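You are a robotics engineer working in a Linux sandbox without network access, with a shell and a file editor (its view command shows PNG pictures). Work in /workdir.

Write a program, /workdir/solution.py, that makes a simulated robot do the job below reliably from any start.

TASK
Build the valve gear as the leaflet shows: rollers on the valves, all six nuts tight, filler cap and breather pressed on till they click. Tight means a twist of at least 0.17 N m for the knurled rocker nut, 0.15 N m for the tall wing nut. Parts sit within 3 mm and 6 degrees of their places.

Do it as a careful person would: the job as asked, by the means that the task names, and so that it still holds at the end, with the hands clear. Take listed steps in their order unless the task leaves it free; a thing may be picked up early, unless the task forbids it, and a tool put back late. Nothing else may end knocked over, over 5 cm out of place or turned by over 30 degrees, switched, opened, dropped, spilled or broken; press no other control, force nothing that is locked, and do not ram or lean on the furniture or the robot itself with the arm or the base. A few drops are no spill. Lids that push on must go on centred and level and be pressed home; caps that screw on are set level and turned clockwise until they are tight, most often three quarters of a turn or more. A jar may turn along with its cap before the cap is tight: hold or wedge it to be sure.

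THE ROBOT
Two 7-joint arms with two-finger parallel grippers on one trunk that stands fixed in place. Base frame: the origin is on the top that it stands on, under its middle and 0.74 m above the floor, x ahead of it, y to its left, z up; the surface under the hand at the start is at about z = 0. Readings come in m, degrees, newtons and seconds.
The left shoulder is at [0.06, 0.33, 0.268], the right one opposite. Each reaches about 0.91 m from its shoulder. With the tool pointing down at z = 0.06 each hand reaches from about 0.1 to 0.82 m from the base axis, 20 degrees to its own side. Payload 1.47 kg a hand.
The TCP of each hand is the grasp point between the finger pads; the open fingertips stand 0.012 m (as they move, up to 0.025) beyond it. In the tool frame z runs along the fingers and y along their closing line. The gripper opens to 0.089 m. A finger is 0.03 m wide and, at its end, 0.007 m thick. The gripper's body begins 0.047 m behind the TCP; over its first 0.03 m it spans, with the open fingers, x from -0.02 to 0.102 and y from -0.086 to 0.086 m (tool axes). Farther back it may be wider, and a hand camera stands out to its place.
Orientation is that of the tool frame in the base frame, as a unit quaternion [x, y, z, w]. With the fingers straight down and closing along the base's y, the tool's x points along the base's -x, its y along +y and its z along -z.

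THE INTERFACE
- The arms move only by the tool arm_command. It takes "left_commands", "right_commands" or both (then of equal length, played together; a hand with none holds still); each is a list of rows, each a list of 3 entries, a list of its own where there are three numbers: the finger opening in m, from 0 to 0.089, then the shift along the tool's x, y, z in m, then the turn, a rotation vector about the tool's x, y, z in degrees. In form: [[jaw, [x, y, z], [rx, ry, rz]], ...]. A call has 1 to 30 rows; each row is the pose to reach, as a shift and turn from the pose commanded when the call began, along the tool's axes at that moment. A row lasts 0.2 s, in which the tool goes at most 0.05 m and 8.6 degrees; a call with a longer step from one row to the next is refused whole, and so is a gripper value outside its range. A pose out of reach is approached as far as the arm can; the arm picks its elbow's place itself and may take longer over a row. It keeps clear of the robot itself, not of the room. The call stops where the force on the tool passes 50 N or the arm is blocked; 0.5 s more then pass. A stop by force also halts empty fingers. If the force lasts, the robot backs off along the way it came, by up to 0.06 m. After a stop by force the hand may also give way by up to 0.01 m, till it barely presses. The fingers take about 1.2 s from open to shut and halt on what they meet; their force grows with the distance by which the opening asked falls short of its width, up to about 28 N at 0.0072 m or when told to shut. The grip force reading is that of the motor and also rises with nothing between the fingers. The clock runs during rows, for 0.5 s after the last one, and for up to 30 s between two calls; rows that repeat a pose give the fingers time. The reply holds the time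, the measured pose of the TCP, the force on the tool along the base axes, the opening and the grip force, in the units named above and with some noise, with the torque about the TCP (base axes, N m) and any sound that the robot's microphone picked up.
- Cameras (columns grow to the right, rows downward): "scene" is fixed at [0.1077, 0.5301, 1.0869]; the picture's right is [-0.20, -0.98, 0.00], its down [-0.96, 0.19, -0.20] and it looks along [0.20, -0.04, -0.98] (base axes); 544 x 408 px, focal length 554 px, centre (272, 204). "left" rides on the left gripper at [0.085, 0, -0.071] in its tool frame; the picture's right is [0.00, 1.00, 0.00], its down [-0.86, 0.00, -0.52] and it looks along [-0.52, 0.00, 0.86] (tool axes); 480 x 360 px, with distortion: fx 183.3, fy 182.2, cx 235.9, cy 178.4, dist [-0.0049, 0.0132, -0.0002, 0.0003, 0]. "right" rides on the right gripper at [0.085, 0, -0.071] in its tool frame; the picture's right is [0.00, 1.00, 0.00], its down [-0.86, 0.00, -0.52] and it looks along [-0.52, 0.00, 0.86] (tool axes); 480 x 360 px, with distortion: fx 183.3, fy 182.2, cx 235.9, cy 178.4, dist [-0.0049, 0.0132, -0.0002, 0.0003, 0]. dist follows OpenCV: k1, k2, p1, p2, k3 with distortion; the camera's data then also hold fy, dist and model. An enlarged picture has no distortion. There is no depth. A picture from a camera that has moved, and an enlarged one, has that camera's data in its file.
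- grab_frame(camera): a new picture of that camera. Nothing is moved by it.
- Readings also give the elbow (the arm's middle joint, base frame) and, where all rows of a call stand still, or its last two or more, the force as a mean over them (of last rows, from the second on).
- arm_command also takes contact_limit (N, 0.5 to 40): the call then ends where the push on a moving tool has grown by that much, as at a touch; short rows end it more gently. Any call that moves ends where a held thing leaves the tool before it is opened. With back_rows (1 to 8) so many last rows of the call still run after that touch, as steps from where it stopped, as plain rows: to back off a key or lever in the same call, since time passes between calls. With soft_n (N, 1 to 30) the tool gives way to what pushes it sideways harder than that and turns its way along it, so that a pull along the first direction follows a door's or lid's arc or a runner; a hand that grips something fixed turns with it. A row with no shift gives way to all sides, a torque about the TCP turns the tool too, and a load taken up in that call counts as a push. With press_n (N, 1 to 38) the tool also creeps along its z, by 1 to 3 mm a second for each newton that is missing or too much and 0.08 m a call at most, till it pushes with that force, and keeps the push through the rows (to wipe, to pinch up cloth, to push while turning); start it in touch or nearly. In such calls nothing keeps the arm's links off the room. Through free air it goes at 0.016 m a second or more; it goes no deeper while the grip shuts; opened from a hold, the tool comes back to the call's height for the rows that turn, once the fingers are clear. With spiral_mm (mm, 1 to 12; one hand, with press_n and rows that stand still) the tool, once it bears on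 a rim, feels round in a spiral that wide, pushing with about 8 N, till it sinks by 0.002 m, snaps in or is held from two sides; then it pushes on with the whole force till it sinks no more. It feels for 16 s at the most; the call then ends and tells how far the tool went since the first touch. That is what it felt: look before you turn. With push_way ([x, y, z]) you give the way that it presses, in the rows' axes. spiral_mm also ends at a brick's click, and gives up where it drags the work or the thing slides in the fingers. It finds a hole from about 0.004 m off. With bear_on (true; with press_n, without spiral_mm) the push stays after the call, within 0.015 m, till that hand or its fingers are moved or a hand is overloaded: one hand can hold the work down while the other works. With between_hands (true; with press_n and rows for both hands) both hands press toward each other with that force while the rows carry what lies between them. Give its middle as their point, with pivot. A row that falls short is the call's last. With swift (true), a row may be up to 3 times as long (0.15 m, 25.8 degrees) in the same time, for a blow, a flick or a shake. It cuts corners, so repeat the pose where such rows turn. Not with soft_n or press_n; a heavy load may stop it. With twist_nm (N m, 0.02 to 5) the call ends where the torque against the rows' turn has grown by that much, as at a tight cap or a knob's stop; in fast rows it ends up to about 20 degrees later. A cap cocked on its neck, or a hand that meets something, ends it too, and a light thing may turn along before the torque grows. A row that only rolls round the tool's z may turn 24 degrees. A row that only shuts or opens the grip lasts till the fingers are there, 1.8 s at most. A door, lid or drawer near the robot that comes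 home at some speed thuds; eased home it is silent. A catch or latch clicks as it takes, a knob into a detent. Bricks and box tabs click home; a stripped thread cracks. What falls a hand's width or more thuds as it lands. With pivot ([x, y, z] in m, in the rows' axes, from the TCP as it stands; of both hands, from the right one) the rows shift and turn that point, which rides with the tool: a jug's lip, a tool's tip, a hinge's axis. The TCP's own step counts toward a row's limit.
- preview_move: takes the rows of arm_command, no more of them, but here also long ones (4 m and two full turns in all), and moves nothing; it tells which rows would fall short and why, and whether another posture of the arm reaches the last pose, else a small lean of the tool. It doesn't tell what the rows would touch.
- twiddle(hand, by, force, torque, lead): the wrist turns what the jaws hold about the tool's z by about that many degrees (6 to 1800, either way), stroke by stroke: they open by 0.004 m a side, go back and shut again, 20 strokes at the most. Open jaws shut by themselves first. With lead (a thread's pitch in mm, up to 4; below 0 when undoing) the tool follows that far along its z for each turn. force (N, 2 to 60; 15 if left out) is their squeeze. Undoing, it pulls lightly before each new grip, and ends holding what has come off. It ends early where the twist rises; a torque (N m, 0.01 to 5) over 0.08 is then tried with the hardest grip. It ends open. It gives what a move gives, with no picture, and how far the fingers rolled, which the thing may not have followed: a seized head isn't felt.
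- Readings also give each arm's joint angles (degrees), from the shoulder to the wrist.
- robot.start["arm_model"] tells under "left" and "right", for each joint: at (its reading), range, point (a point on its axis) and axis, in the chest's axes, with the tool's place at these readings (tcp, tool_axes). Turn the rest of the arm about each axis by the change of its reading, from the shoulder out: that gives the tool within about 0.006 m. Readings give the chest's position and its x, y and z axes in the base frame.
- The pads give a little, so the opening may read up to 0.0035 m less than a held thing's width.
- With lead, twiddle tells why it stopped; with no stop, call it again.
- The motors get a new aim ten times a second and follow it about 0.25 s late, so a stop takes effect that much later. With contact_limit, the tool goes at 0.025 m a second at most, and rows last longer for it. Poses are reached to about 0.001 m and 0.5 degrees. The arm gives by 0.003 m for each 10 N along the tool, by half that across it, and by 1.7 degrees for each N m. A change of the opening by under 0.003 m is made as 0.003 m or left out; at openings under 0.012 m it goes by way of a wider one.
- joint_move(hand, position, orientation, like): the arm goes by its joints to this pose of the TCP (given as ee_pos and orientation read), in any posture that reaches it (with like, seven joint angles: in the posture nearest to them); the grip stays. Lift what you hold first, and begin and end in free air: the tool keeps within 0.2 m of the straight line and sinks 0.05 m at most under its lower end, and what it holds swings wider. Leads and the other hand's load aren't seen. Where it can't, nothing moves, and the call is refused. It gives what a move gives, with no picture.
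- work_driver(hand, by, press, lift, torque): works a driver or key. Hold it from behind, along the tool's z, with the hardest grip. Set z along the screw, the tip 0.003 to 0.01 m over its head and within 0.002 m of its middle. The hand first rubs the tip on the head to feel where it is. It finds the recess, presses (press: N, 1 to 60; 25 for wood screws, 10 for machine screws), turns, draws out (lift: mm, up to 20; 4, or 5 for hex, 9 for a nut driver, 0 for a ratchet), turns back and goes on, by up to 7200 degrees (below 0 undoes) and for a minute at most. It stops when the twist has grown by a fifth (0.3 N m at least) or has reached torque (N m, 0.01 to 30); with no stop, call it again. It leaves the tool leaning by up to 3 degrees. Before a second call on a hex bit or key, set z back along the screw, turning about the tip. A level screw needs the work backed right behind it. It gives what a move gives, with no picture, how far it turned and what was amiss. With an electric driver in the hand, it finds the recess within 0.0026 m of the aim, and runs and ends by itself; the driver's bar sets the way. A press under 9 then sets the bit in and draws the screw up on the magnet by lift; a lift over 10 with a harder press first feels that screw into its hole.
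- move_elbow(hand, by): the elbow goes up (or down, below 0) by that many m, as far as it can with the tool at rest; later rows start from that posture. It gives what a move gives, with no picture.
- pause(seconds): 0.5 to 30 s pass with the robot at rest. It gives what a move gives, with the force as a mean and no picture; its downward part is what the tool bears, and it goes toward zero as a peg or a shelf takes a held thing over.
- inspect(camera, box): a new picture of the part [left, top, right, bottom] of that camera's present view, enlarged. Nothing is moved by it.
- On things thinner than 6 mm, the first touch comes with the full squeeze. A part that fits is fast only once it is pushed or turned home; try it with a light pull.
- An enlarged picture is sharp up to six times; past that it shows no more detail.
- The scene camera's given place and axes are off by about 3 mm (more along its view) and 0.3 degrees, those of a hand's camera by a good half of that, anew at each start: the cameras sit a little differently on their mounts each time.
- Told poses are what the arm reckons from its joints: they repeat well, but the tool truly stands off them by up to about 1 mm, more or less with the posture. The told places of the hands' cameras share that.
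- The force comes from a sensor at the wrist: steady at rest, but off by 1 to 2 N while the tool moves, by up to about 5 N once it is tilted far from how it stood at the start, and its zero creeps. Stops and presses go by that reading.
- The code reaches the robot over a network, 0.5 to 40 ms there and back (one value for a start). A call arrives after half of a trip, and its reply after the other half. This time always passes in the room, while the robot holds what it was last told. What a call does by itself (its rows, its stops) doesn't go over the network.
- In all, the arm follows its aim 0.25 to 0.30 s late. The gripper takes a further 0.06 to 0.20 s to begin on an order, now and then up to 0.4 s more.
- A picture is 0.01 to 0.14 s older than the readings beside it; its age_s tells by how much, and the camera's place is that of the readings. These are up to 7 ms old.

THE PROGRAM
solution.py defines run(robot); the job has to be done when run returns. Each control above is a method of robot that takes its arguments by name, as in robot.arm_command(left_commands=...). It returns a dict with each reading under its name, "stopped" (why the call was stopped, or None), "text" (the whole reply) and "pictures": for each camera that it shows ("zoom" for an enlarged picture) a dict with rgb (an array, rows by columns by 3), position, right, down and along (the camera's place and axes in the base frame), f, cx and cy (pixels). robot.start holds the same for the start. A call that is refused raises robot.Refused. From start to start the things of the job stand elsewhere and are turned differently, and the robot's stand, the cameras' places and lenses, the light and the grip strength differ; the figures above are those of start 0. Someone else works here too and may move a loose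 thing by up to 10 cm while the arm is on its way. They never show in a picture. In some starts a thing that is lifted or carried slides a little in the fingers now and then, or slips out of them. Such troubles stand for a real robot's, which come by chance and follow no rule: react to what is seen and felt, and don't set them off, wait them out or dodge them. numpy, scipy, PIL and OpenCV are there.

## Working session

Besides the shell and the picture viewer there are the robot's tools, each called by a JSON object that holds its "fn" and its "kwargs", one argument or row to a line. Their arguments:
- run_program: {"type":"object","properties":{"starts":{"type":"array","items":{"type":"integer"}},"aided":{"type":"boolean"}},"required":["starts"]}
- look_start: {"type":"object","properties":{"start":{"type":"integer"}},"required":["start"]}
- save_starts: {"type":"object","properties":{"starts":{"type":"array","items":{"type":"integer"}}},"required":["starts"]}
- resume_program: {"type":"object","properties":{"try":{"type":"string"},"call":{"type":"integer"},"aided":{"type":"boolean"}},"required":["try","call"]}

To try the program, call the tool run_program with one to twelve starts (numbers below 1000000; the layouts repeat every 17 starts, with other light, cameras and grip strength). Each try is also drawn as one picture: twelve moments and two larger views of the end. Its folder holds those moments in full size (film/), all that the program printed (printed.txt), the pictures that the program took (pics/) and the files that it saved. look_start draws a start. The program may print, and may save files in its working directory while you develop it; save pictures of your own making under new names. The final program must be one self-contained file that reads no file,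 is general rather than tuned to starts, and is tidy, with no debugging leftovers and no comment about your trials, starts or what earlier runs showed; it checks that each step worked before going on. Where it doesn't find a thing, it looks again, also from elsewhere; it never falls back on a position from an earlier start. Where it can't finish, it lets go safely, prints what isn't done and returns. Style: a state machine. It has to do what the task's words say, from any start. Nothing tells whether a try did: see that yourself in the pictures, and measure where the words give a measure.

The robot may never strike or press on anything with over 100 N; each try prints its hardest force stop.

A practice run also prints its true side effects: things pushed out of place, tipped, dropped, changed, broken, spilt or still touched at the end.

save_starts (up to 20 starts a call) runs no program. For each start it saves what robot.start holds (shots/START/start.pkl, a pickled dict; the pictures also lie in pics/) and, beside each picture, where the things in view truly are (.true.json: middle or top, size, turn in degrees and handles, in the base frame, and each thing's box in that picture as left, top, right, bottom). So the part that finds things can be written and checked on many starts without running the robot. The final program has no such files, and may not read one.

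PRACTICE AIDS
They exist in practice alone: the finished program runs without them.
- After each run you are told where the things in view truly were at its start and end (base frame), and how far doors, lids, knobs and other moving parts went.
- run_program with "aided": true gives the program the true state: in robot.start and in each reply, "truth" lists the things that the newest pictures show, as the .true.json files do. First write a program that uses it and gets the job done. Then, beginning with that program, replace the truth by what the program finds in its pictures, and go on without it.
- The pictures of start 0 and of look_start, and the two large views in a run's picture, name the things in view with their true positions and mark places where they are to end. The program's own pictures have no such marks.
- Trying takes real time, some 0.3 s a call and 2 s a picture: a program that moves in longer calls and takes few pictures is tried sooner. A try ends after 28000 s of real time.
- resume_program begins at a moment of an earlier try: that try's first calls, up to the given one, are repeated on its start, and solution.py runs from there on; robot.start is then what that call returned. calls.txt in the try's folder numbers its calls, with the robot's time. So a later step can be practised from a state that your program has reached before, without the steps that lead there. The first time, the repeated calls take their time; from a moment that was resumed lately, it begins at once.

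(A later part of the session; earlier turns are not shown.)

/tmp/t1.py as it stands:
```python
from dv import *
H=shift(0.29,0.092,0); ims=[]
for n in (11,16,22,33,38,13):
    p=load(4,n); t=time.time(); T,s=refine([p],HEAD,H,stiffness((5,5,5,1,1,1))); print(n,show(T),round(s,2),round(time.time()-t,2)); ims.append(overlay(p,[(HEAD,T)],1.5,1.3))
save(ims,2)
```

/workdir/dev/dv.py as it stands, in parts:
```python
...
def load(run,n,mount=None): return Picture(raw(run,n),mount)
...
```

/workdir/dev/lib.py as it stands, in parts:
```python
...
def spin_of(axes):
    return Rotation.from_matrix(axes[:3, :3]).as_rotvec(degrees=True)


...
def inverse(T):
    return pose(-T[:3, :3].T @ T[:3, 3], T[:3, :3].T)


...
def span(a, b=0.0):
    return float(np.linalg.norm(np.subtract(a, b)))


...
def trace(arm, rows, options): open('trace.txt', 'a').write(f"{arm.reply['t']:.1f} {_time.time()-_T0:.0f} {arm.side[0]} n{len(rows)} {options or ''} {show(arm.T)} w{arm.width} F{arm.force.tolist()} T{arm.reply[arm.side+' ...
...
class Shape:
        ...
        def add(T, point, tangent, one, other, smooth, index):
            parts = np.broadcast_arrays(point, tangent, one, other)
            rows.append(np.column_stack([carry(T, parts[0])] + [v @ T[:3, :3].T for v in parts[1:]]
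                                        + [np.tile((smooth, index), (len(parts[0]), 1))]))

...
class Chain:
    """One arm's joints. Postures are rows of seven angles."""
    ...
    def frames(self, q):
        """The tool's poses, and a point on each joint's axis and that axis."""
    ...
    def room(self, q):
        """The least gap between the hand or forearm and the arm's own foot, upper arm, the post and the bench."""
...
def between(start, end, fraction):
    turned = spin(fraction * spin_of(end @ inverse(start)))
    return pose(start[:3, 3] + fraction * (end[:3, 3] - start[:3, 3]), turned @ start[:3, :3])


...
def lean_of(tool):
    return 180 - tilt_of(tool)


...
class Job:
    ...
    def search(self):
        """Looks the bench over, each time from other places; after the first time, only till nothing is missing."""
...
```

```bash
cd /workdir && cat dev/src/40_vision.py dev/src/15_dbg.py dev/t1.py dev/build.py dev/dv.py
```

```text
# ---------------------------------------------------------------- pictures

class Picture:
    """A picture of the hand camera, with the tool's pose and opening; `mount` corrects the told camera frame."""

    def __init__(self, data, tool, width, mount):
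        self.rgb = np.asarray(data["rgb"], np.uint8)
        u, _, vt = np.linalg.svd(np.array([data["right"], data["down"], data["along"]], float).T)
        self.told = pose(carry(tool, CAMERA[:3, 3]), u @ vt)
        self.T, self.hand = self.told @ mount, gripper(round(width / MM)).at(tool)
        self.f = np.array([data["f"], data.get("fy", data["f"])], float)
        self.middle = np.array([data["cx"], data["cy"]], float) - 0.5
        self.dist = data.get("dist")
        self.size, self.spreads = np.array(self.rgb.shape[1::-1]), {}

    @property
    def eye(self):
        return self.T[:3, 3]

    def project(self, points):
        v = (np.asarray(points) - self.eye) @ self.T[:3, :3]
        xy = v[..., :2] / np.maximum(v[..., 2:], 1e-3)
        if self.dist is not None:
            r2 = np.minimum((xy ** 2).sum(-1, keepdims=True), 4.0)
            xy = xy * (1 + r2 * (self.dist[0] + r2 * self.dist[1]))
        return xy * self.f + self.middle

    def ray(self, pixel):
        return unit(self.T[:3, :3] @ np.append((np.asarray(pixel) - self.middle) / self.f, 1))

    def on_level(self, pixel, height):
        """The point at that height which a pixel shows."""
        ray = self.ray(pixel)
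        return self.eye + ray * (height - self.eye[2]) / min(ray[2], -0.05)

    def inside(self, pixels, border=3):
        return ((pixels >= border) & (pixels <= self.size - 1 - border)).all(-1)

    def scale(self, point):
        """Pixels to the metre at that point."""
        return self.f[0] / max((point - self.eye) @ self.T[:3, 2], 0.02)

    def blockers(self, others):
        return self.hand if others is None else others + self.hand

    @cached_property
    def tones(self):
        """The picture on a logarithmic scale, on which edges count alike in light and in shade."""
        return np.log(cv2.GaussianBlur(self.rgb.astype(np.float32), (0, 0), 0.9) + 18)

    @cached_property
    def tints(self):
        """How well each pixel suits each colour, from 0 to 1; colours are judged against the bench's green."""
        r, g, b = cv2.split(np.log(cv2.GaussianBlur(self.rgb.astype(np.float32), (0, 0), 1.0) + 8))
        hues = np.dstack([r - g, g - b, (r + g + b) / 3])
        bare = (r - g < 0.06) & (g - b > 0.15) & (g - b < 0.5) & (2 * g - r - b > 0.24) & (g > 3.8)
        hues = hues - (np.median(hues[bare], 0) if bare.sum() > 3000 else BENCH_GREEN)
        local = cv2.blur(cv2.blur(np.dstack([hues * bare[..., None], bare]), (61, 61)), (61, 61))
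        warm, yellow, light = cv2.split(hues - local[..., :3] / (local[..., 3:] + 0.03))
        green = (ramp(yellow - warm, -0.22, -0.12) * ramp(yellow, 0.22, 0.12) * ramp(light, -1.4, -1.0)
                 * ramp(light, 0.4, 0.25))
        grey = (1 - green) * ramp(yellow, 0.25, 0.1) * ramp(warm, 0.5, 0.35)
        golden = ramp(yellow, 0.12, 0.25) * ramp(yellow - 1.3 * warm, -0.05, 0.1)
        dark, bright = grey * ramp(light, 0.3, 0.1), ramp(light, 0.15, 0.3)
        return {"green": green, "steel": grey, "dark": dark, "black": dark, "cream": grey * ramp(light, -0.1, 0.2),
                "gold": np.maximum(golden, 0.35 + 0.5 * bright - 0.35 * dark), "yellow": golden,
                "blue": grey * ramp(yellow, 0.1, -0.35), "red": ramp(warm - yellow, 0.3, 0.6),
                "cork": ramp(warm, 0.17, 0.27) * ramp(yellow - 0.45 * warm, -0.12, 0.0) * (1 - golden)}

    @cached_property
    def ridges(self):
        """Thin lines along the edges, as two channels that hold twice the edge's direction."""
        gx, gy = (cv2.Sobel(self.tones, cv2.CV_32F, dx, 1 - dx, scale=0.125) for dx in (1, 0))
        xx, yy, xy = (gx * gx).sum(2), (gy * gy).sum(2), (gx * gy).sum(2)
        power, way = xx + yy, 0.5 * np.arctan2(2 * xy, xx - yy)
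        here = np.dstack(np.meshgrid(*map(np.arange, self.size)))
        across = np.dstack([np.cos(way), np.sin(way)])
        crest = (power >= sample(power, here + across)) & (power > sample(power, here - across))
        weight = crest * np.abs(across).max(2) / (power + EDGE_CONTRAST ** 2)
        return np.dstack([(xx - yy) * weight, 2 * xy * weight]).astype(np.float32)

    def spread_ridges(self, sigma):
        sigma = max(0.8, round(sigma * 2) / 2)
        if sigma not in self.spreads:
            blurred = cv2.GaussianBlur(self.ridges, (0, 0), sigma) * np.float32(2.6 * sigma)
            self.spreads[sigma] = blurred / np.maximum(1, np.linalg.norm(blurred, axis=2, keepdims=True))
        return self.spreads[sigma]

    def outline(self, shape, T, others=None):
        """The shape's visible edge points, their pixels and the edges' normals in the picture."""
        points, tangents = shape.edges_seen(T, self.eye, self.blockers(others))
        pixels = self.project(points)
        along = self.project(points + 0.1 * MM * tangents) - pixels
        keep = self.inside(pixels) & (np.linalg.norm(along, axis=1) > 0.02 * MM * self.scale(T[:3, 3]))
        return points[keep], pixels[keep], unit(along[keep]) @ np.array([[0, 1], [-1, 0]])

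    def edges_across(self, pixels, normals, tolerance):
        """For each pixel, the offset along its normal of the likeliest edge, and a weight from 0 to 1."""
        n = int(np.clip(np.ceil(2.5 * tolerance) + 2, 4, 30))
        offsets = np.arange(-n, n + 1) * max(1.0, 2.5 * tolerance / (n - 2))
        line = pixels[:, None] + offsets[:, None] * normals[:, None]
        aside = 1.5 * normals[:, None, ::-1] * (1, -1)
        left, middle, right = (sample(self.tones, line + k * aside) for k in (-1, 0, 1))
        profile = (left + middle + right) / 3
        across = np.linalg.norm(profile[:, 2:] - profile[:, :-2], axis=2) / (offsets[2] - offsets[0])
        along = np.linalg.norm(right - left, axis=2)[:, 2:-2] / 3
        before, peak, after = across[:, :-2], across[:, 1:-1], across[:, 2:]
        where = offsets[2:-2] + (offsets[1] - offsets[0]) * np.clip(
            0.5 * (before - after) / np.minimum(before - 2 * peak + after, -1e-9), -0.5, 0.5)
        strength = (peak >= before) & (peak > after)
        strength = strength * peak ** 2 / (peak ** 2 + EDGE_CONTRAST ** 2 + 3 * along ** 2)
        merit = strength * (peak + 1e-9) ** 0.25 * np.exp(-0.5 * (where / tolerance) ** 2)
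        best = np.arange(len(pixels)), merit.argmax(1)
        return where[best], strength[best] * np.exp(-0.5 * (where[best] / tolerance) ** 2)


EDGE_CONTRAST = 0.04
BENCH_GREEN = np.float32([-0.03, 0.31, 4.7])


def ramp(value, zero, one):
    return np.clip((value - zero) / (one - zero), 0, 1)


def sample(image, pixels):
    at = np.asarray(pixels, np.float32)
    return cv2.remap(image, at[..., 0], at[..., 1], cv2.INTER_LINEAR, borderMode=cv2.BORDER_REPLICATE)


# ---------------------------------------------------------------- fitting a shape to pictures

def edge_equations(picture, shape, T, others, tolerance):
    """Normal equations for a small move of the shape about its centre."""
    centre = carry(T, shape.centre)
    points, pixels, normals = picture.outline(shape, T, others)
    if len(points) < 6:
        return np.zeros((6, 6)), np.zeros(6)
    scale = picture.scale(centre)
    offsets, weights = picture.edges_across(pixels, normals, max(tolerance * scale, 0.9))
    slope = np.stack([((picture.project(points + 1e-5 * a) - pixels) * normals).sum(1) for a in (X, Y, Z)], 1) / 1e-5
    J = np.hstack([slope, np.cross(points - centre, slope)])
    noise = max(0.5, 0.2 * MM * scale) ** 2 * max(1.0, len(points) / 40)
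    return (J.T * weights) @ J / noise, (J.T * weights) @ offsets / noise


def stiffness(slack, axes=np.eye(3)):
    """The weight of a belief that a pose is right to within slack (3 lengths in mm, 3 angles) along some axes."""
    B = np.kron(np.eye(2), axes[:3, :3])
    return B @ np.diag(1 / np.append(np.array(slack[:3]) * MM, np.radians(slack[3:])) ** 2) @ B.T


def difference(T, start, shape):
    return np.append(carry(T, shape.centre) - carry(start, shape.centre), np.radians(spin_of(T @ inverse(start))))


def refine(pictures, shape, T, belief, others=None, prior=None, tolerances=(1.5, 1.0, 0.7, 0.5, 0.35, 0.35)):
    """Moves the shape from T till its edges lie on those in the pictures, looking ever less far (mm) for them."""
    prior = T if prior is None else prior
    for tolerance in tolerances:
        A, b = (sum(v) for v in zip(*(edge_equations(p, shape, T, others, tolerance * MM) for p in pictures)))
        T = nudge(T, np.linalg.solve(A + belief, b - belief @ difference(T, prior, shape)), carry(T, shape.centre))
    return T


def box_of_shifts(reach, step, axes=np.eye(3)):
    """A grid of shifts out to reach (three lengths, mm) along some axes."""
    ranges = [np.arange(-int(r / step), int(r / step) + 1) * step * MM for r in reach]
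    return np.stack(np.meshgrid(*ranges), -1).reshape(-1, 3) @ axes[:3, :3].T


STAY = np.zeros((1, 3))


def edge_lengths(pixels, normals, every, width):
    """The length of edge (pixels) that every so many points stand for; edges that coincide are counted once."""
    at = (pixels / width).astype(np.float32)
    ways = np.column_stack([normals[:, 0] ** 2 - normals[:, 1] ** 2, 2 * normals[:, 0] * normals[:, 1]]).astype(np.float32)
    apart = (at[::every] ** 2).sum(1)[:, None] + (at ** 2).sum(1) - 2 * at[::every] @ at.T
    crowd = (np.maximum(0, 1 - apart) * np.maximum(0, ways[::every] @ ways.T)).sum(1)
    return every * width * 4 / 3 / crowd, ways[::every]


def edge_scores(picture, shape, T, shifts, blur, others):
    """For each shift of the shape, the length of its edges that lie on the picture's; and the length in view."""
    centre = carry(T, shape.centre)
    _, pixels, normals = picture.outline(shape, T, others)
    if not len(pixels):
        return np.zeros(len(shifts)), 0
    every, scale = max(1, len(pixels) // 140), picture.scale(centre)
    lengths, ways = edge_lengths(pixels, normals, every, max(1.4 * shape.step, 1.6 * blur) * scale)
    moves = picture.project(centre + shifts) - picture.project(centre)
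    found = sample(picture.spread_ridges(blur * scale), moves[:, None] + pixels[::every])
    return found.reshape(len(shifts), -1) @ (ways * lengths[:, None]).ravel() / scale, lengths.sum() / scale


def edges_found(picture, shape, T, others):
    """The length of the shape's edges that lie closely on the picture's, and the length in view."""
    _, pixels, normals = picture.outline(shape, T, others)
    if not len(pixels):
        return 0.0, 0.0
    scale = picture.scale(carry(T, shape.centre))
    lengths = edge_lengths(pixels, normals, 1, 1.4 * shape.step * scale)[0] / scale
    return picture.edges_across(pixels, normals, max(0.9, 0.5 * MM * scale))[1] @ lengths, lengths.sum()


def tint_scores(picture, shape, T, shifts, others):
    """For each shift of the shape, the area of its skin that has the right colour; and the area in view."""
    centre = carry(T, shape.centre)
    points, colours, weights = shape.skin_seen(T, picture.eye, picture.blockers(others))
    pixels = picture.project(points)
    weights = weights * picture.inside(pixels) * (1.4 * shape.step) ** 2
    every = max(1, len(points) // (100 if len(shifts) > 1 else 2000))
    moves, scores = picture.project(centre + shifts) - picture.project(centre), np.zeros(len(shifts))
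    for colour in set(colours[::every]):
        which = np.nonzero(colours[::every] == colour)[0] * every
        scores += sample(picture.tints[colour], moves[:, None] + pixels[which]) @ weights[which]
    return scores * weights.sum() / max(weights[::every].sum(), 1e-12), weights.sum()


def merit(edges, length, tint, area):
    """How much a shape explains of a picture, in millimetres of edge."""
    return (edges - 0.25 * length) / MM + 0.25 * (tint - 0.5 * area) / MM ** 2


def merits(pictures, shape, T, shifts, blur, others):
    return sum(merit(*edge_scores(p, shape, T, shifts, blur * MM, others), *tint_scores(p, shape, T, shifts, others))
               for p in pictures)


def slide(pictures, shape, T, shifts, blur, others=None):
    """T moved by whichever of the shifts suits the edges best."""
    scores = sum(edge_scores(p, shape, T, shifts, blur * MM, others)[0] for p in pictures)
    return pose(shifts[np.argmax(scores)]) @ T


def calibrate(pictures, station):
    """Fits the head's pose and the error in the camera's mounting to pictures of the head from several sides."""
    prior = shift(*station[:2, 3]) @ turn(Z, yaw_of(station))
    A, b = np.zeros((12, 12)), np.zeros(12)
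    A[:6, :6], A[6:, 6:] = stiffness((50, 50, 0.5, 0.15, 0.15, 5)), stiffness((1.7, 1.7, 1.7, 0.2, 0.2, 0.2))
    for picture in pictures:
        T = slide([picture], HEAD, station, box_of_shifts((7, 7, 0), 1), 1.2)
        T = refine([picture], HEAD, T, stiffness((5, 5, 3, 0.3, 0.3, 1)))
        measured = edge_equations(picture, HEAD, T, None, 0.4 * MM)[0]
        weight = np.linalg.inv(np.linalg.inv(measured + np.eye(6)) + np.linalg.inv(stiffness((0.6,) * 3 + (0.1,) * 3)))
        R, arm = picture.told[:3, :3], carry(T, HEAD.centre) - picture.eye
        J = np.hstack([np.eye(6), -np.block([[R, np.cross(R.T, arm).T], [np.zeros((3, 3)), R]])])
        A, b = A + J.T @ weight @ J, b + J.T @ weight @ difference(T, prior, HEAD)
        say('  head view', picture.name, show(T))  #DBG
    answer = np.linalg.solve(A, b)
    return nudge(prior, answer[:6], carry(prior, HEAD.centre)), nudge(pose(), answer[6:], np.zeros(3))
import time as _time, os as _os, pickle as _pickle  #DBG
_T0 = _time.time()  #DBG
def say(*a): print(*a, file=open('log.txt', 'a'))  #DBG
def show(T): return f'({T[0,3]*1e3:.1f},{T[1,3]*1e3:.1f},{T[2,3]*1e3:.1f}) yaw {yaw_of(T):.1f} tilt {min(tilt_of(T), 180 - tilt_of(T)):.1f}{"v" if tilt_of(T) > 90 else ""}'  #DBG
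def trace(arm, rows, options): open('trace.txt', 'a').write(f"{arm.reply['t']:.1f} {_time.time()-_T0:.0f} {arm.side[0]} n{len(rows)} {options or ''} {show(arm.T)} w{arm.width} F{arm.force.tolist()} T{arm.reply[arm.side+'_torque']} q{np.round(arm.q).astype(int).tolist()} " + ' | '.join(l[:300] for l in arm.reply['text'].split('\n') if not l.startswith(('left', 'right', 'chest', 't:'))) + '\n')  #DBG
def note_picture(arm, p, reply):  #DBG
    p.name = int(max((f.split('_')[0] for f in _os.listdir('pics')), key=int))  #DBG
    p.truth = reply.get('truth')  #DBG
    open('pictures.txt', 'a').write(repr(dict(n=p.name, t=arm.reply['t'], tool=arm.T.round(5).tolist(), width=arm.width, mount=arm.mount.round(5).tolist(), truth=p.truth)) + '\n')  #DBG
class _Pack(_pickle.Pickler):  #DBG
    def persistent_id(s, o):  #DBG
        if isinstance(o, Kind): return ('kind', LEAFLET_ORDER.index(o))  #DBG
        if isinstance(o, State): return ('state', o.name)  #DBG
        if isinstance(o, Picture): return ('eye', o.T.tolist())  #DBG
        if o is s.robot: return ('robot', 0)  #DBG
        if o is s.shape: return ('shape', 0)  #DBG
    def reducer_override(s, o):  #DBG
        if isinstance(o, type) and o.__name__ in globals() and globals()[o.__name__] is o and o.__module__ == Kind.__module__: return eval, (o.__name__,)  #DBG
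        return NotImplemented  #DBG
class _Unpack(_pickle.Unpickler):  #DBG
    def persistent_load(s, i):  #DBG
        if i[0] == 'eye': p = Picture.__new__(Picture); p.T = np.array(i[1]); return p  #DBG
        return LEAFLET_ORDER[i[1]] if i[0] == 'kind' else State[i[1]] if i[0] == 'state' else s.robot if i[0] == 'robot' else Bench(s.feet).robot  #DBG
    def find_class(s, m, n): return (lambda name: globals()[name]) if n == 'eval' else super().find_class(m, n)  #DBG
def checkpoint(job, state):  #DBG
    import io, zlib; f = io.BytesIO(); p = _Pack(f); p.robot, p.shape = job.arm.robot, job.bench.robot  #DBG
    keep = [(a, a.reply, a.lens) for a in (job.arm, job.idle_arm)]  #DBG
    for a, r, l in keep: a.reply, a.lens = {k: v for k, v in r.items() if k not in ('pictures', 'arm_model', 'truth')}, dict(l, rgb=np.zeros((360, 480, 0), np.uint8))  #DBG
    p.dump((job, state))  #DBG
    for a, r, l in keep: a.reply, a.lens = r, l  #DBG
    _pickle.dump(dict(t=job.arm.reply['t'], state=state.name, steps=len(job.steps), feet=job.bench.feet, blob=zlib.compress(f.getvalue())), open('states.pkl', 'ab'))  #DBG
def restore(d, robot=None):  #DBG
    import io, zlib; u = _Unpack(io.BytesIO(zlib.decompress(d['blob']))); u.robot, u.feet = robot, d['feet']  #DBG
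    return u.load()  #DBG
def true_of(picture, part):  #DBG
    c = [t for t in picture.truth or [] if part.kind.name.split()[-1] in t['name'].split() and ('guide' in t['name']) == ('guide' in part.kind.name) and ('nut' in t['name']) == ('nut' in part.kind.name)]  #DBG
    if not c: return ''  #DBG
    t = min(c, key=lambda t: span(t['centre'], part.centre))  #DBG
    return f"{((np.array(t['centre']) - part.centre) / MM).round(1)} yaw {wrap(t['yaw'] + 90 - yaw_of(part.T)):.0f} tilt {t.get('tilt')}/{tilt_of(part.T):.1f}"  #DBG
def run(robot):
    job = Job(robot)
    job.steps = [s for s in job.steps if s[0] in (COVERS, BREATHERS, CAPS)]
    COVERS.seats[0][2, 3] -= 0.004; BREATHERS.seats[0][2, 3] -= 0.004; CAPS.seats[0][2, 3] -= 0.004
    state = State.GET_READY
    while state is not State.CHOOSE:
        say(f"{job.arm.reply['t']:.0f} cpu{_time.process_time():.0f} {state.name}")
        state = getattr(job, state.name.lower())()
    checkpoint(job, state)
    for part in job.bench.loose(BREATHERS) + job.bench.loose(CAPS):
        pics = []
        for _ in range(4):
            try: pics.append(job.arm.look(corners(part.shape, part.T), 0.17, 0.012, pics, at=part, opening=0.04))
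            except Trouble as t: say('no view', t)
        say('views', part.kind.name, part.centre.round(4).tolist(), [p.name for p in pics])
    job.run(State.CHOOSE)
import glob,sys,re
def source(debug=True,upto='99'):
    out=''
    for f in sorted(glob.glob('/workdir/dev/src/[0-9]*.py')):
        if f.split('/')[-1][:2]<=upto: out+=open(f).read()
    if not debug: out=''.join(l for l in out.splitlines(True) if '#DBG' not in l)
    return out
if __name__=='__main__':
    a=sys.argv[1:]
    if a and a[0]=='final': open('/workdir/solution.py','w').write(source(False))
    elif a and a[0]=='lib': open('/workdir/dev/lib.py','w').write(source())
    elif a: open('/workdir/solution.py','w').write(source()+'\n\n'+open(a[0]).read())
    else: open('/workdir/solution.py','w').write(source())
import sys,json,glob,pickle,time
sys.path.insert(0,'/workdir/dev')
import build
exec(compile(build.source(),'/workdir/dev/lib.py','exec'))
open('/workdir/dev/lib.py','w').write(build.source())
from PIL import Image
np.set_printoptions(precision=4,suppress=True,linewidth=170)
def rundir(run): return glob.glob(f'/workdir/runs/{run:03d}_*')[0]
def raw(run,n):
    f=glob.glob(f'{rundir(run)}/pics/{n:03d}_*.png')[0]
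    d=json.load(open(f[:-4]+'.json')); d['rgb']=np.array(Image.open(f).convert('RGB')); return d
def load(run,n,mount=None): return Picture(raw(run,n),mount)
def overlay(p,items,k=2,gain=1,crop=None,others=None):
    im=p.rgb if gain==1 else (255*(p.rgb/255.)**(1/gain)).astype(np.uint8)
    im=cv2.resize(im,None,fx=k,fy=k,interpolation=cv2.INTER_CUBIC); allp=[]
    for j,(s,T) in enumerate(items):
        _,px,n=p.outline(s,T,others); allp.append(px)
        for u in (px+0.5)*k-0.5: cv2.circle(im,tuple(np.round(u*16).astype(int).tolist()),14,[(0,255,255),(255,0,255),(0,255,0)][j%3],-1,cv2.LINE_AA,4)
    if crop is not None and len(np.vstack(allp)):
        a=np.vstack(allp); lo=np.maximum(0,(a.min(0)-crop)*k).astype(int); hi=((a.max(0)+crop)*k).astype(int); im=im[lo[1]:hi[1],lo[0]:hi[0]]
    return im
def save(ims,cols=1,out='/workdir/v/a.png',cell=None,labels=None):
    if cell: ims=[cv2.resize(i,None,fx=min(cell[0]/i.shape[1],cell[1]/i.shape[0]),fy=min(cell[0]/i.shape[1],cell[1]/i.shape[0]),interpolation=cv2.INTER_AREA) for i in ims]
    h=max(i.shape[0] for i in ims); w=max(i.shape[1] for i in ims); cols=min(cols,len(ims))
    M=np.zeros((h*((len(ims)+cols-1)//cols),w*cols,3),np.uint8)
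    for k,i in enumerate(ims):
        M[(k//cols)*h:(k//cols)*h+i.shape[0],(k%cols)*w:(k%cols)*w+i.shape[1]]=i
        if labels: cv2.putText(M,str(labels[k]),((k%cols)*w+3,(k//cols)*h+13),cv2.FONT_HERSHEY_SIMPLEX,0.42,(0,255,255),1,cv2.LINE_AA)
    Image.fromarray(M).save(out)
def say(*a): print(*a)
TR=pickle.load(open('/workdir/dev/truth.pkl','rb'))
class Run:
    def __init__(s,name):
        s.d=f'/workdir/runs/{name}'; s.start=int(name.split('start')[-1]); s.meta={}
        for l in open(s.d+'/pictures.txt'): m=eval(l); s.meta[m['n']]=m
        s.log=open(s.d+'/log.txt').read().split('\n'); s.mount=None; s.H=shift(*TR[s.start%17]['H'],0)
        if os.path.exists(s.d+'/cal.pkl'): s.H,s.mount=pickle.load(open(s.d+'/cal.pkl','rb'))
    def pic(s,n):
        f=glob.glob(f'{s.d}/pics/{n:03d}_*.png')[0]; d=json.load(open(f[:-4]+'.json')); d['rgb']=np.array(Image.open(f).convert('RGB')); m=s.meta[n]
        p=Picture(d,np.array(m['tool']),m['width'],np.array(m['mount']) if s.mount is None else s.mount); p.name=n; p.tool=np.array(m['tool']); p.truth=m.get('truth'); p.width=m['width']; return p
    def heads(s): return [s.pic(int(l.split()[1])) for l in s.log if l.startswith('head ')]
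    def survey(s): return [s.pic(int(l.split()[1])) for l in s.log if l[:1].isdigit()]
    def closes(s,name=''):
        for l in s.log:
            if l.startswith('close') and name in l:
                c=np.array(eval('['+l.split('[')[1])); ns=eval('['+l.split('[')[2]); nm=l[6:l.index('[')-1]
                th=[x for x in s.things() if x['name']==nm and span(x['centre'],c)<0.003]
                yield nm,c,(th[0] if th else None),[s.pic(n) for n in ns]
    def things(s): return pickle.load(open(s.d+'/things.pkl','rb'))
    def bench(s):
        b=Bench([np.array([0.06,0.33,0]),np.array([0.06,-0.33,0])]); b.station=s.H; return b
import os
D13=[f'013_start{s}' for s in (18,19,20,21,22,23,24,25,26,28,30,33)]
```

```bash
cd /workdir && python3 - <<'E'
import glob,re
ok=[];bad=[]
for f in sorted(glob.glob('runs/0*/trace.txt')):
    last=None; seen=set()
    for l in open(f):
        m=re.search(r' q(\[[^\]]*\])',l)
        if l.startswith('refused'):
            t=re.search(r'\[([^\]]*)\]',l).group(1).replace('.','').split()
            key=(tuple(last),tuple(t))
            if key in seen: continue
            seen.add(key)
            bad.append((f[5:16],last,[int(x) for x in t],l.split(')')[0].split('(')[-1], l.strip()[-70:]))
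        elif m and ' l ' in l[:20]:
            q=eval(m.group(1))
            if 'joint_move' in l and last and (q[5]<0)!=(last[5]<0): ok.append((f[5:16],last,q,l.split(')')[0].split('(')[-1]))
            last=q
print(len(ok),len(bad))
for o in ok: print('OK',*o)
done=set()
for b in bad:
    k=(b[0],tuple(b[1]))
    if sum(1 for d in done if d[:2]==k)<2 and len([d for d in done if d[0]==b[0]])<5:
        print('NO',*b)
    done.add(k+(tuple(b[2]),))
E
python3 -c "
import pickle,numpy as np
s=pickle.load(open('/workdir/shots/0/start.pkl','rb'))
m=s['arm_model']['left']
for k in m: print(k,m[k])
"
```

```text
63 166
OK 013_start18 [-14, -45, -4, 158, 12, 93, -152] [59, -28, -33, 148, 160, -70, 88] 210.9,326.0,199.9
OK 013_start18 [34, -58, -66, 144, 158, -78, 86] [-1, -37, 1, 146, 1, 71, 90] 349.6,329.9,249.5
OK 013_start19 [-34, -30, -6, 151, 15, 91, 128] [34, -30, 16, 152, -148, -58, 17] 83.9,116.0,199.4
OK 013_start19 [38, 5, 18, 127, -158, -70, 29] [50, 38, 2, 71, -4, 62, -99] 495.2,-199.1,200.3
OK 013_start20 [13, 9, -2, 114, -1, 102, 139] [8, -27, -21, 148, 157, -63, -62] 203.9,450.2,200.2
OK 013_start20 [9, -27, -22, 148, 156, -63, -61] [-55, -23, -4, 143, 6, 85, 55] 204.6,518.4,199.6
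OK 013_start20 [-54, -23, -5, 143, 6, 85, 55] [-28, -35, -18, 153, 155, -61, -92] 108.1,506.8,199.4
OK 013_start20 [-28, -35, -18, 152, 155, -61, -91] [-75, -19, -3, 139, -1, 86, 40] 107.8,575.9,200.4
OK 013_start21 [39, -32, 13, 144, -8, 85, -40] [12, -28, -34, 148, 159, -70, 83] 162.2,445.9,199.9
OK 013_start21 [13, -45, -73, 132, 145, -79, 52] [-118, -17, -6, 141, 20, 88, 136] -2.6,570.0,200.5
OK 013_start22 [31, 22, 42, 92, -21, 95, -13] [15, -31, 19, 151, -156, -64, 65] 136.9,172.0,199.6
OK 013_start22 [15, -31, 19, 150, -156, -64, 65] [51, -12, -4, 136, 12, 92, -88] 186.6,122.0,200.2
OK 013_start22 [46, -36, 5, 152, -4, 74, 148] [1, -23, -7, 150, -155, -60, -102] 233.0,238.0,200.0
OK 013_start22 [1, -24, -7, 150, -155, -59, -102] [47, -37, 2, 152, 8, 86, 142] 162.0,169.4,199.9
OK 013_start22 [74, -42, 1, 156, -8, 86, -143] [62, -24, -42, 143, 160, -69, -4] 235.2,335.7,200.1
OK 013_start22 [61, -24, -41, 143, 160, -69, -5] [-38, -34, -2, 152, 13, 88, 96] 234.8,401.4,199.9
OK 013_start23 [18, -44, 6, 140, -18, 93, -67] [-71, -34, 18, 142, -163, -81, 29] 187.1,386.2,270.0
OK 013_start23 [-48, -28, 4, 151, -169, -66, 40] [-12, -30, 0, 148, 2, 90, -55] 244.2,362.1,200.1
OK 013_start33 [36, -53, 36, 158, 5, 75, -79] [75, -32, -28, 149, 160, -66, 150] 210.0,263.4,200.0
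OK 013_start33 [89, -56, -53, 147, 150, -75, 105] [-70, -35, 24, 154, 30, 102, 162] 227.8,347.9,199.9
OK 014_start0/ [-11, -43, 10, 156, 6, 73, -5] [49, -19, 11, 150, 150, -60, -57] 252.4,255.5,200.4
OK 014_start0/ [48, -19, 11, 150, 151, -60, -58] [0, -43, 0, 158, 0, 64, -48] 324.2,330.0,199.6
OK 014_start3/ [-2, -40, 17, 154, 12, 71, 6] [67, -40, -11, 156, 150, -52, -59] 250.9,228.7,199.7
OK 014_start3/ [68, -40, -11, 156, 151, -52, -59] [17, -37, 0, 154, 0, 64, -58] 327.7,249.4,200.1
OK 014_start3/ [-17, -43, 15, 155, 10, 73, -10] [48, -19, 12, 150, 150, -60, -59] 252.8,257.0,199.9
OK 014_start3/ [48, -20, 12, 150, 151, -60, -60] [0, -40, -1, 156, 0, 65, -49] 327.6,330.0,199.7
OK 014_start3/ [-86, 9, -4, 100, -6, 74, -32] [8, -31, 30, 148, -157, -65, -101] 139.5,171.0,200.2
OK 014_start3/ [9, -31, 30, 148, -157, -65, -100] [68, -33, 0, 150, -9, 80, -141] 177.9,132.6,200.1
OK 015_start0/ [-9, -42, 22, 154, 16, 73, 2] [67, -40, -11, 156, 151, -52, -58] 249.8,228.8,199.9
OK 015_start0/ [68, -40, -11, 156, 151, -52, -58] [-6, -54, 19, 160, 20, 78, 49] 259.2,248.9,199.7
OK 015_start0/ [-145, -51, 15, 161, 32, 93, -141] [-111, -22, 22, 144, -160, -61, 62] 139.0,519.7,199.7
OK 015_start10 [-3, -40, 18, 153, 13, 72, 5] [67, -39, -11, 156, 151, -51, -60] 251.0,228.3,200.2
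OK 015_start10 [67, -40, -11, 156, 151, -52, -60] [16, -37, 0, 154, 0, 64, -48] 326.8,249.9,200.2
OK 015_start10 [1, -40, 6, 155, 5, 72, 4] [56, -33, 8, 158, 152, -58, -103] 233.0,264.4,200.2
OK 015_start10 [57, -33, 7, 158, 152, -58, -103] [7, -39, 0, 155, 1, 65, -98] 326.4,290.8,200.0
OK 015_start10 [-24, -37, -1, 154, -1, 63, -24] [3, -28, -36, 146, 160, -69, -6] 148.6,466.0,200.5
OK 015_start10 [-22, -36, -20, 151, 159, -58, -12] [-64, -18, 1, 139, 0, 84, 131] 176.8,564.4,200.1
OK 015_start10 [-63, -18, 0, 139, -1, 84, 131] [-26, -27, -20, 148, 159, -63, 116] 120.9,504.4,199.6
OK 015_start10 [-33, -37, -27, 150, 155, -61, 105] [-92, -20, -6, 140, 5, 85, -128] 51.8,580.4,199.6
OK 015_start10 [-91, -20, -6, 141, 5, 84, -127] [-21, -33, -35, 146, 160, -63, -72] 112.1,509.8,200.2
OK 015_start3/ [55, -46, -33, 153, -20, 75, 38] [77, -42, -16, 157, 145, -55, -51] 251.0,228.6,199.9
OK 015_start3/ [77, -42, -17, 157, 145, -55, -52] [17, -38, 0, 154, 0, 63, -46] 327.3,249.9,200.0
OK 015_start3/ [2, -41, 6, 155, 5, 72, 5] [57, -34, 7, 158, 152, -58, -102] 232.1,264.2,200.0
OK 015_start3/ [57, -33, 7, 158, 151, -58, -102] [6, -40, 2, 156, 2, 64, -97] 326.8,290.2,199.8
OK 015_start3/ [-18, -43, 15, 155, 10, 73, -10] [48, -19, 12, 150, 151, -60, -59] 253.7,256.8,200.3
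OK 015_start3/ [48, -19, 12, 150, 151, -60, -59] [0, -40, -1, 155, 0, 65, -50] 327.8,330.8,199.6
OK 015_start3/ [-31, 8, 15, 100, -4, 85, 74] [-52, 32, 48, 76, 156, -82, 18] 473.9,512.3,269.7
OK 015_start3/ [-81, 26, 70, 77, 163, -87, 15] [-50, 18, 44, 77, -22, 112, -159] 477.0,509.4,359.9
OK 017_start0/ [-79, -42, -15, 148, -94, 6, -119] [-96, -32, 4, 146, -127, -28, -119] 190.2,691.9,295.9
OK 017_start0/ [-54, 40, -41, 84, -94, -42, 46] [-58, 42, -24, 74, -48, 21, 38] 237.9,1114.8,293.0
OK 017_start10 [-82, -54, -10, 155, -95, 8, -100] [-94, -46, 9, 153, -130, -28, -88] 216.9,640.2,300.7
OK 017_start3/ [-36, -28, 5, 153, 26, 41, -3] [-38, -1, 17, 124, 79, -8, 9] 567.9,635.2,323.3
OK 018_start10 [-52, -46, 25, 157, -62, 32, 116] [-98, -40, 26, 153, -146, -49, 102] 220.5,515.1,196.2
OK 018_start10 [-118, -37, 30, 86, -55, -21, 99] [-72, -37, 14, 121, -27, 22, 131] 330.7,703.6,649.1
OK 018_start3/ [-38, -17, 10, 142, 46, 22, 2] [-51, 24, 40, 97, 133, -52, 16] 502.1,609.3,215.1
OK 020_start38 [0, -56, -4, 158, -68, 34, -22] [-14, -39, 22, 150, -127, -28, -38] 386.4,160.3,265.3
OK 020_start42 [71, -70, 13, 118, -44, 27, -112] [80, -64, 39, 145, -146, -26, -103] -158.2,48.0,343.3
OK 020_start42 [11, -20, 24, 140, -153, -38, -9] [42, -24, 10, 143, -52, 32, 22] 389.6,0.1,297.7
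OK 020_start43 [-5, -44, 7, 143, 48, 58, -9] [37, -39, -15, 140, 124, -31, 20] 459.8,339.8,368.9
OK 020_start43 [38, -17, -3, 147, 159, -67, 129] [-7, -38, 10, 154, 82, 26, 56] 489.5,281.4,323.5
OK 020_start43 [-37, -41, -9, 144, 47, 29, -67] [-24, -42, -17, 145, 112, -35, -74] 201.0,701.6,360.6
OK 020_start45 [51, -46, -15, 161, 15, 66, 78] [82, -35, -13, 153, 128, -26, 52] 292.7,60.2,241.4
OK 020_start45 [86, -33, -11, 151, 153, -44, 45] [47, -28, -4, 140, 57, 26, 116] 389.3,-24.9,381.3
NO 020_start38 [-14, -37, 20, 148, -130, -28, -46] [-6, -50, -3, 153, -73, 29, -50] 448.7,446.8,416.3 ilt 69.0v joint_move was refused: it found no way there; nothing moved
NO 020_start38 [-14, -37, 20, 148, -130, -28, -46] [-6, -51, -5, 154, -68, 34, -50] 433.3,469.6,405.2 ilt 65.2v joint_move was refused: it found no way there; nothing moved
NO 020_start42 [1, -41, 46, 81, 3, 95, 150] [17, -64, 48, 76, 9, 103, 146] -108.0,8.0,602.0 ilt 58.0v joint_move was refused: it found no way there; nothing moved
NO 020_start42 [1, -41, 46, 81, 3, 95, 150] [19, -68, 48, 76, 10, 105, 145] -146.4,25.1,583.7 ilt 59.5v joint_move was refused: it found no way there; nothing moved
NO 020_start43 [-20, -44, -21, 155, 111, -29, -80] [-35, -46, -7, 156, 43, 34, -85] 387.6,541.4,336.8 ilt 51.2v joint_move was refused: it found no way there; nothing moved
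NO 020_start43 [-20, -44, -21, 155, 111, -29, -80] [-35, -47, -6, 156, 38, 39, -85] 381.5,527.1,321.4 ilt 46.1v joint_move was refused: it found no way there; nothing moved
NO 020_start45 [29, -32, -7, 125, 44, 26, 68] [40, -41, -22, 127, 113, -28, -10] 501.7,397.8,498.4 ilt 74.6v joint_move was refused: it found no way there; nothing moved
NO 020_start45 [29, -32, -7, 125, 44, 26, 68] [40, -40, -23, 129, 118, -33, -15] 489.6,400.0,456.9 ilt 67.8v joint_move was refused: it found no way there; nothing moved
at [-87.57, -15.13, -1.12, 122.05, -0.32, 73.27, 91.47]
range [[-175.0, 175.0], [-116.0, 118.0], [-175.0, 175.0], [-3.0, 181.0], [-175.0, 175.0], [-95.0, 178.0], [-175.0, 175.0]]
point [[0.06, 0.33, 0.0], [0.06, 0.33, 0.0], [0.0568, 0.2536, 0.2829], [0.0579, 0.3043, 0.2966], [0.0662, 0.6544, 0.2711], [0.0662, 0.6544, 0.2711], [0.0681, 0.73, 0.1738]]
axis [[0.0, 0.0, -1.0], [-0.9991, 0.0423, 0.0], [0.011, 0.2608, -0.9653], [-0.9997, 0.0235, -0.0051], [-0.0239, -0.9564, 0.291], [-0.9997, 0.0251, 0.0003], [0.0004, 0.0032, 1.0]]
slides [False, False, False, False, False, False, False]
tcp [0.068, 0.7296, 0.024]
tool_axes [[-1.0, -0.0005, 0.0004], [-0.0005, 1.0, -0.0032], [-0.0004, -0.0032, -1.0]]
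```

```bash
cd /workdir && grep -l "refused" runs/01[345]*/log.txt runs/01[345]*/printed.txt 2>/dev/null | head; cat > dev/flip.py <<'E'
from dv import *
import re
s=pickle.load(open('/workdir/shots/0/start.pkl','rb')); ch=Chain(s,'left')
rows=[]
for f in sorted(glob.glob('runs/0*/trace.txt')):
    last=None; seen=set(); w=0
    for l in open(f):
        m=re.search(r' q(\[[^\]]*\])',l)
        if l.startswith('refused'):
            t=[int(x) for x in re.search(r'\[([^\]]*)\]',l).group(1).replace('.','').split()]
            key=(tuple(last),tuple(t))
            if key in seen: continue
            seen.add(key); rows.append(('NO',f[5:16],last,t,w))
        elif m and ' l ' in l[:20]:
            q=eval(m.group(1))
            if 'joint_move' in l and last: rows.append(('OK',f[5:16],last,q,w))
            last=q; w=float(re.search(r' w([-0-9.e]+)',l).group(1))
cnt={}
for r,n,a,b,w in rows:
    way=np.linspace(a,b,41); T=ch.frames(way)[0]; p=T[:,:3,3]
    d=p[-1]-p[0]; t=np.clip((p-p[0])@d/(d@d),0,1); dev=np.linalg.norm(p-p[0]-t[:,None]*d,axis=1).max()
    sink=min(p[0,2],p[-1,2])-p[:,2].min(); lean=np.array([lean_of(x) for x in T])
    flip=(a[5]<0)!=(b[5]<0)
    cnt[r,n]=cnt.get((r,n),0)+1
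    if (r=='OK' and flip and (n>'016' or cnt[r,n]%5==0)) or (r=='NO' and cnt[r,n]%8==1): print(r,n,f'w{w:.3f} dev {dev:.3f} sink {sink:.3f} lean {lean[0]:.0f} {lean.max():.0f} {lean[-1]:.0f} room {ch.room(way).min():.3f} dq {np.abs(np.array(a)-b).max()} z {p[0,2]:.2f} {p[:,2].max():.2f} {p[-1,2]:.2f}', a[4:6], b[4:6])
E
./py dev/flip.py
```

```text
runs/013_start18/log.txt
runs/013_start19/log.txt
runs/013_start20/log.txt
runs/013_start21/log.txt
runs/013_start22/log.txt
runs/013_start24/log.txt
runs/013_start25/log.txt
runs/013_start33/log.txt
runs/014_start3/log.txt
runs/015_start0/log.txt
OK 013_start20 w0.040 dev 0.282 sink 0.000 lean 12 62 26 room 0.042 dq 156 z 0.20 0.33 0.20 [155, -61] [-1, 86]
OK 013_start21 w0.040 dev 0.346 sink 0.007 lean 23 63 13 room 0.016 dq 167 z 0.23 0.36 0.20 [-8, 85] [159, -70]
OK 013_start22 w0.040 dev 0.261 sink 0.000 lean 12 58 25 room 0.043 dq 250 z 0.20 0.31 0.20 [-4, 74] [-155, -60]
OK 014_start0/ w0.040 dev 0.261 sink 0.000 lean 6 57 30 room 0.055 dq 144 z 0.20 0.31 0.20 [6, 73] [150, -60]
OK 014_start3/ w0.040 dev 0.246 sink 0.000 lean 6 65 22 room 0.051 dq 138 z 0.20 0.35 0.20 [12, 71] [150, -52]
OK 015_start0/ w0.040 dev 0.257 sink 0.000 lean 21 69 6 room 0.049 dq 131 z 0.20 0.37 0.20 [151, -52] [20, 78]
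OK 015_start10 w0.039 dev 0.233 sink 0.000 lean 27 59 1 room 0.019 dq 151 z 0.20 0.32 0.20 [152, -58] [1, 65]
OK 015_start10 w0.040 dev 0.291 sink 0.000 lean 26 63 1 room 0.045 dq 155 z 0.20 0.34 0.20 [5, 84] [160, -63]
OK 015_start3/ w0.040 dev 0.262 sink 0.000 lean 6 57 30 room 0.053 dq 141 z 0.20 0.31 0.20 [10, 73] [151, -60]
OK 017_start0/ w0.040 dev 0.029 sink 0.000 lean 73 73 51 room 0.125 dq 34 z 0.43 0.43 0.30 [-94, 6] [-127, -28]
OK 017_start0/ w0.040 dev 0.045 sink 0.000 lean 52 67 60 room 0.198 dq 63 z 0.23 0.30 0.29 [-94, -42] [-48, 21]
OK 017_start10 w0.040 dev 0.035 sink 0.000 lean 78 78 54 room 0.096 dq 36 z 0.44 0.44 0.30 [-95, 8] [-130, -28]
OK 017_start3/ w0.040 dev 0.031 sink 0.000 lean 22 59 59 room 0.104 dq 53 z 0.20 0.33 0.33 [26, 41] [79, -8]
OK 018_start10 w0.039 dev 0.047 sink 0.000 lean 66 70 21 room 0.072 dq 84 z 0.34 0.34 0.20 [-62, 32] [-146, -49]
OK 018_start10 w0.058 dev 0.063 sink 0.000 lean 127 127 77 room 0.228 dq 46 z 0.93 0.93 0.64 [-55, -21] [-27, 22]
OK 018_start3/ w0.040 dev 0.124 sink 0.000 lean 41 58 29 room 0.149 dq 87 z 0.27 0.32 0.21 [46, 22] [133, -52]
OK 020_start38 w0.033 dev 0.093 sink 0.000 lean 66 76 47 room 0.083 dq 62 z 0.40 0.42 0.26 [-68, 34] [-127, -28]
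NO 020_start38 w0.038 dev 0.086 sink 0.000 lean 47 76 69 room 0.104 dq 57 z 0.27 0.43 0.42 [-130, -28] [-73, 29]
NO 020_start38 w0.038 dev 0.207 sink 0.000 lean 47 75 23 room 0.087 dq 95 z 0.27 0.43 0.27 [-130, -28] [-36, 67]
NO 020_start38 w0.038 dev 0.124 sink 0.000 lean 47 75 57 room 0.096 dq 70 z 0.27 0.42 0.38 [-130, -28] [-61, 42]
NO 020_start38 w0.038 dev 0.230 sink 0.000 lean 47 75 12 room 0.083 dq 102 z 0.27 0.42 0.24 [-130, -28] [-29, 74]
NO 020_start38 w0.038 dev 0.143 sink 0.000 lean 47 65 23 room 0.125 dq 109 z 0.27 0.36 0.24 [-130, -28] [-21, 45]
NO 020_start38 w0.038 dev 0.106 sink 0.000 lean 50 65 37 room 0.125 dq 92 z 0.28 0.36 0.29 [-126, -25] [-34, 36]
NO 020_start38 w0.038 dev 0.166 sink 0.000 lean 50 65 5 room 0.125 dq 122 z 0.28 0.36 0.21 [-126, -25] [-4, 56]
NO 020_start38 w0.038 dev 0.140 sink 0.000 lean 50 74 48 room 0.096 dq 75 z 0.28 0.42 0.35 [-126, -25] [-53, 50]
NO 020_start38 w0.038 dev 0.234 sink 0.000 lean 50 74 6 room 0.083 dq 103 z 0.28 0.42 0.23 [-126, -25] [-26, 78]
NO 020_start38 w0.038 dev 0.124 sink 0.000 lean 50 65 28 room 0.125 dq 101 z 0.28 0.36 0.26 [-126, -25] [-25, 42]
NO 020_start42 w0.030 dev 0.021 sink 0.000 lean 42 58 58 room 0.031 dq 23 z 0.61 0.62 0.60 [3, 95] [9, 103]
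OK 020_start42 w0.040 dev 0.140 sink 0.000 lean 114 120 66 room 0.030 dq 102 z 0.84 0.84 0.34 [-44, 27] [-146, -26]
OK 020_start42 w0.040 dev 0.074 sink 0.000 lean 24 61 48 room 0.099 dq 101 z 0.20 0.33 0.30 [-153, -38] [-52, 32]
OK 020_start43 w0.040 dev 0.135 sink 0.000 lean 46 80 58 room 0.145 dq 89 z 0.38 0.49 0.37 [48, 58] [124, -31]
OK 020_start43 w0.040 dev 0.075 sink 0.006 lean 24 62 60 room 0.030 dq 93 z 0.20 0.33 0.33 [159, -67] [82, 26]
OK 020_start43 w0.035 dev 0.079 sink 0.000 lean 61 77 60 room 0.137 dq 65 z 0.43 0.47 0.36 [47, 29] [112, -35]
NO 020_start43 w0.025 dev 0.086 sink 0.000 lean 53 69 51 room 0.092 dq 68 z 0.28 0.38 0.33 [111, -29] [43, 34]
NO 020_start43 w0.025 dev 0.180 sink 0.000 lean 53 69 8 room 0.092 dq 105 z 0.28 0.38 0.23 [111, -29] [6, 67]
NO 020_start43 w0.025 dev 0.116 sink 0.000 lean 53 69 39 room 0.092 dq 81 z 0.28 0.38 0.30 [111, -29] [30, 45]
NO 020_start43 w0.025 dev 0.088 sink 0.000 lean 56 69 46 room 0.092 dq 68 z 0.29 0.38 0.32 [105, -26] [37, 39]
NO 020_start43 w0.025 dev 0.125 sink 0.000 lean 56 69 30 room 0.092 dq 83 z 0.29 0.38 0.28 [105, -26] [22, 52]
NO 020_start43 w0.025 dev 0.082 sink 0.000 lean 56 69 49 room 0.092 dq 66 z 0.29 0.38 0.33 [105, -26] [39, 36]
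NO 020_start43 w0.025 dev 0.137 sink 0.000 lean 56 69 24 room 0.092 dq 87 z 0.29 0.38 0.26 [105, -26] [18, 56]
NO 020_start43 w0.025 dev 0.120 sink 0.000 lean 56 65 30 room 0.092 dq 80 z 0.29 0.36 0.26 [105, -26] [25, 39]
OK 020_start45 w0.040 dev 0.115 sink 0.000 lean 24 64 45 room 0.070 dq 113 z 0.20 0.32 0.24 [15, 66] [128, -26]
OK 020_start45 w0.040 dev 0.033 sink 0.000 lean 24 66 57 room 0.049 dq 96 z 0.20 0.39 0.38 [153, -44] [57, 26]
NO 020_start45 w0.028 dev 0.085 sink 0.000 lean 70 90 75 room 0.196 dq 78 z 0.56 0.61 0.50 [44, 26] [113, -28]
NO 020_start45 w0.028 dev 0.173 sink 0.000 lean 70 82 9 room 0.070 dq 125 z 0.56 0.57 0.23 [44, 26] [156, -61]
NO 020_start45 w0.028 dev 0.132 sink 0.000 lean 70 90 55 room 0.173 dq 101 z 0.56 0.61 0.41 [44, 26] [134, -44]/workdir/dev/flip.py:21: RuntimeWarning: invalid value encountered in divide
  d=p[-1]-p[0]; t=np.clip((p-p[0])@d/(d@d),0,1); dev=np.linalg.norm(p-p[0]-t[:,None]*d,axis=1).max()
```

```bash
cd /workdir && grep -h "refused" runs/01[345]*/log.txt | cut -c1-150 | sort | uniq -c | sort -rn | head; cat >> dev/flip.py <<'E'
print()
for r,n,a,b,w in rows:
    if r=='OK' and n>'014' and (w<0.0285 or w>0.05 or 0.036<w<0.0385):
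        way=np.linspace(a,b,41); T=ch.frames(way)[0]; lean=np.array([lean_of(x) for x in T])
        off=max(span(spin_of(x@inverse(between(T[0],T[-1],f)))) for x,f in zip(T,np.linspace(0,1,41)))
        ex=lean.max()-max(lean[0],lean[-1])
        if ex>2 or (a[5]<0)!=(b[5]<0): print(r,n,f'w{w:.3f} lean {lean[0]:.0f} {lean.max():.0f} {lean[-1]:.0f} off {off:.0f}',a[4:],b[4:])
E
./py dev/flip.py 2>&1 | sed -n '/^$/,$p' | head -40
```

```text
     30 view failed joint_move was refused: it found no way there; nothing moved
     18 TROUBLE FIT joint_move was refused: it found no way there; nothing moved
      5 TROUBLE PICK joint_move was refused: it found no way there; nothing moved
      1 TROUBLE LAY_DOWN joint_move was refused: it found no way there; nothing moved

OK 015_start10 w0.066 lean 0 62 10 off 179 [-1, 63, -24] [160, -69, -6]
OK 015_start3/ w0.021 lean 0 3 0 off 178 [0, 58, -126] [17, 69, 141]
OK 018_start10 w0.058 lean 127 127 77 off 8 [-55, -21, 99] [-27, 22, 131]
OK 018_start10 w0.008 lean 1 4 1 off 3 [38, 87, -9] [-16, 74, 1]
```

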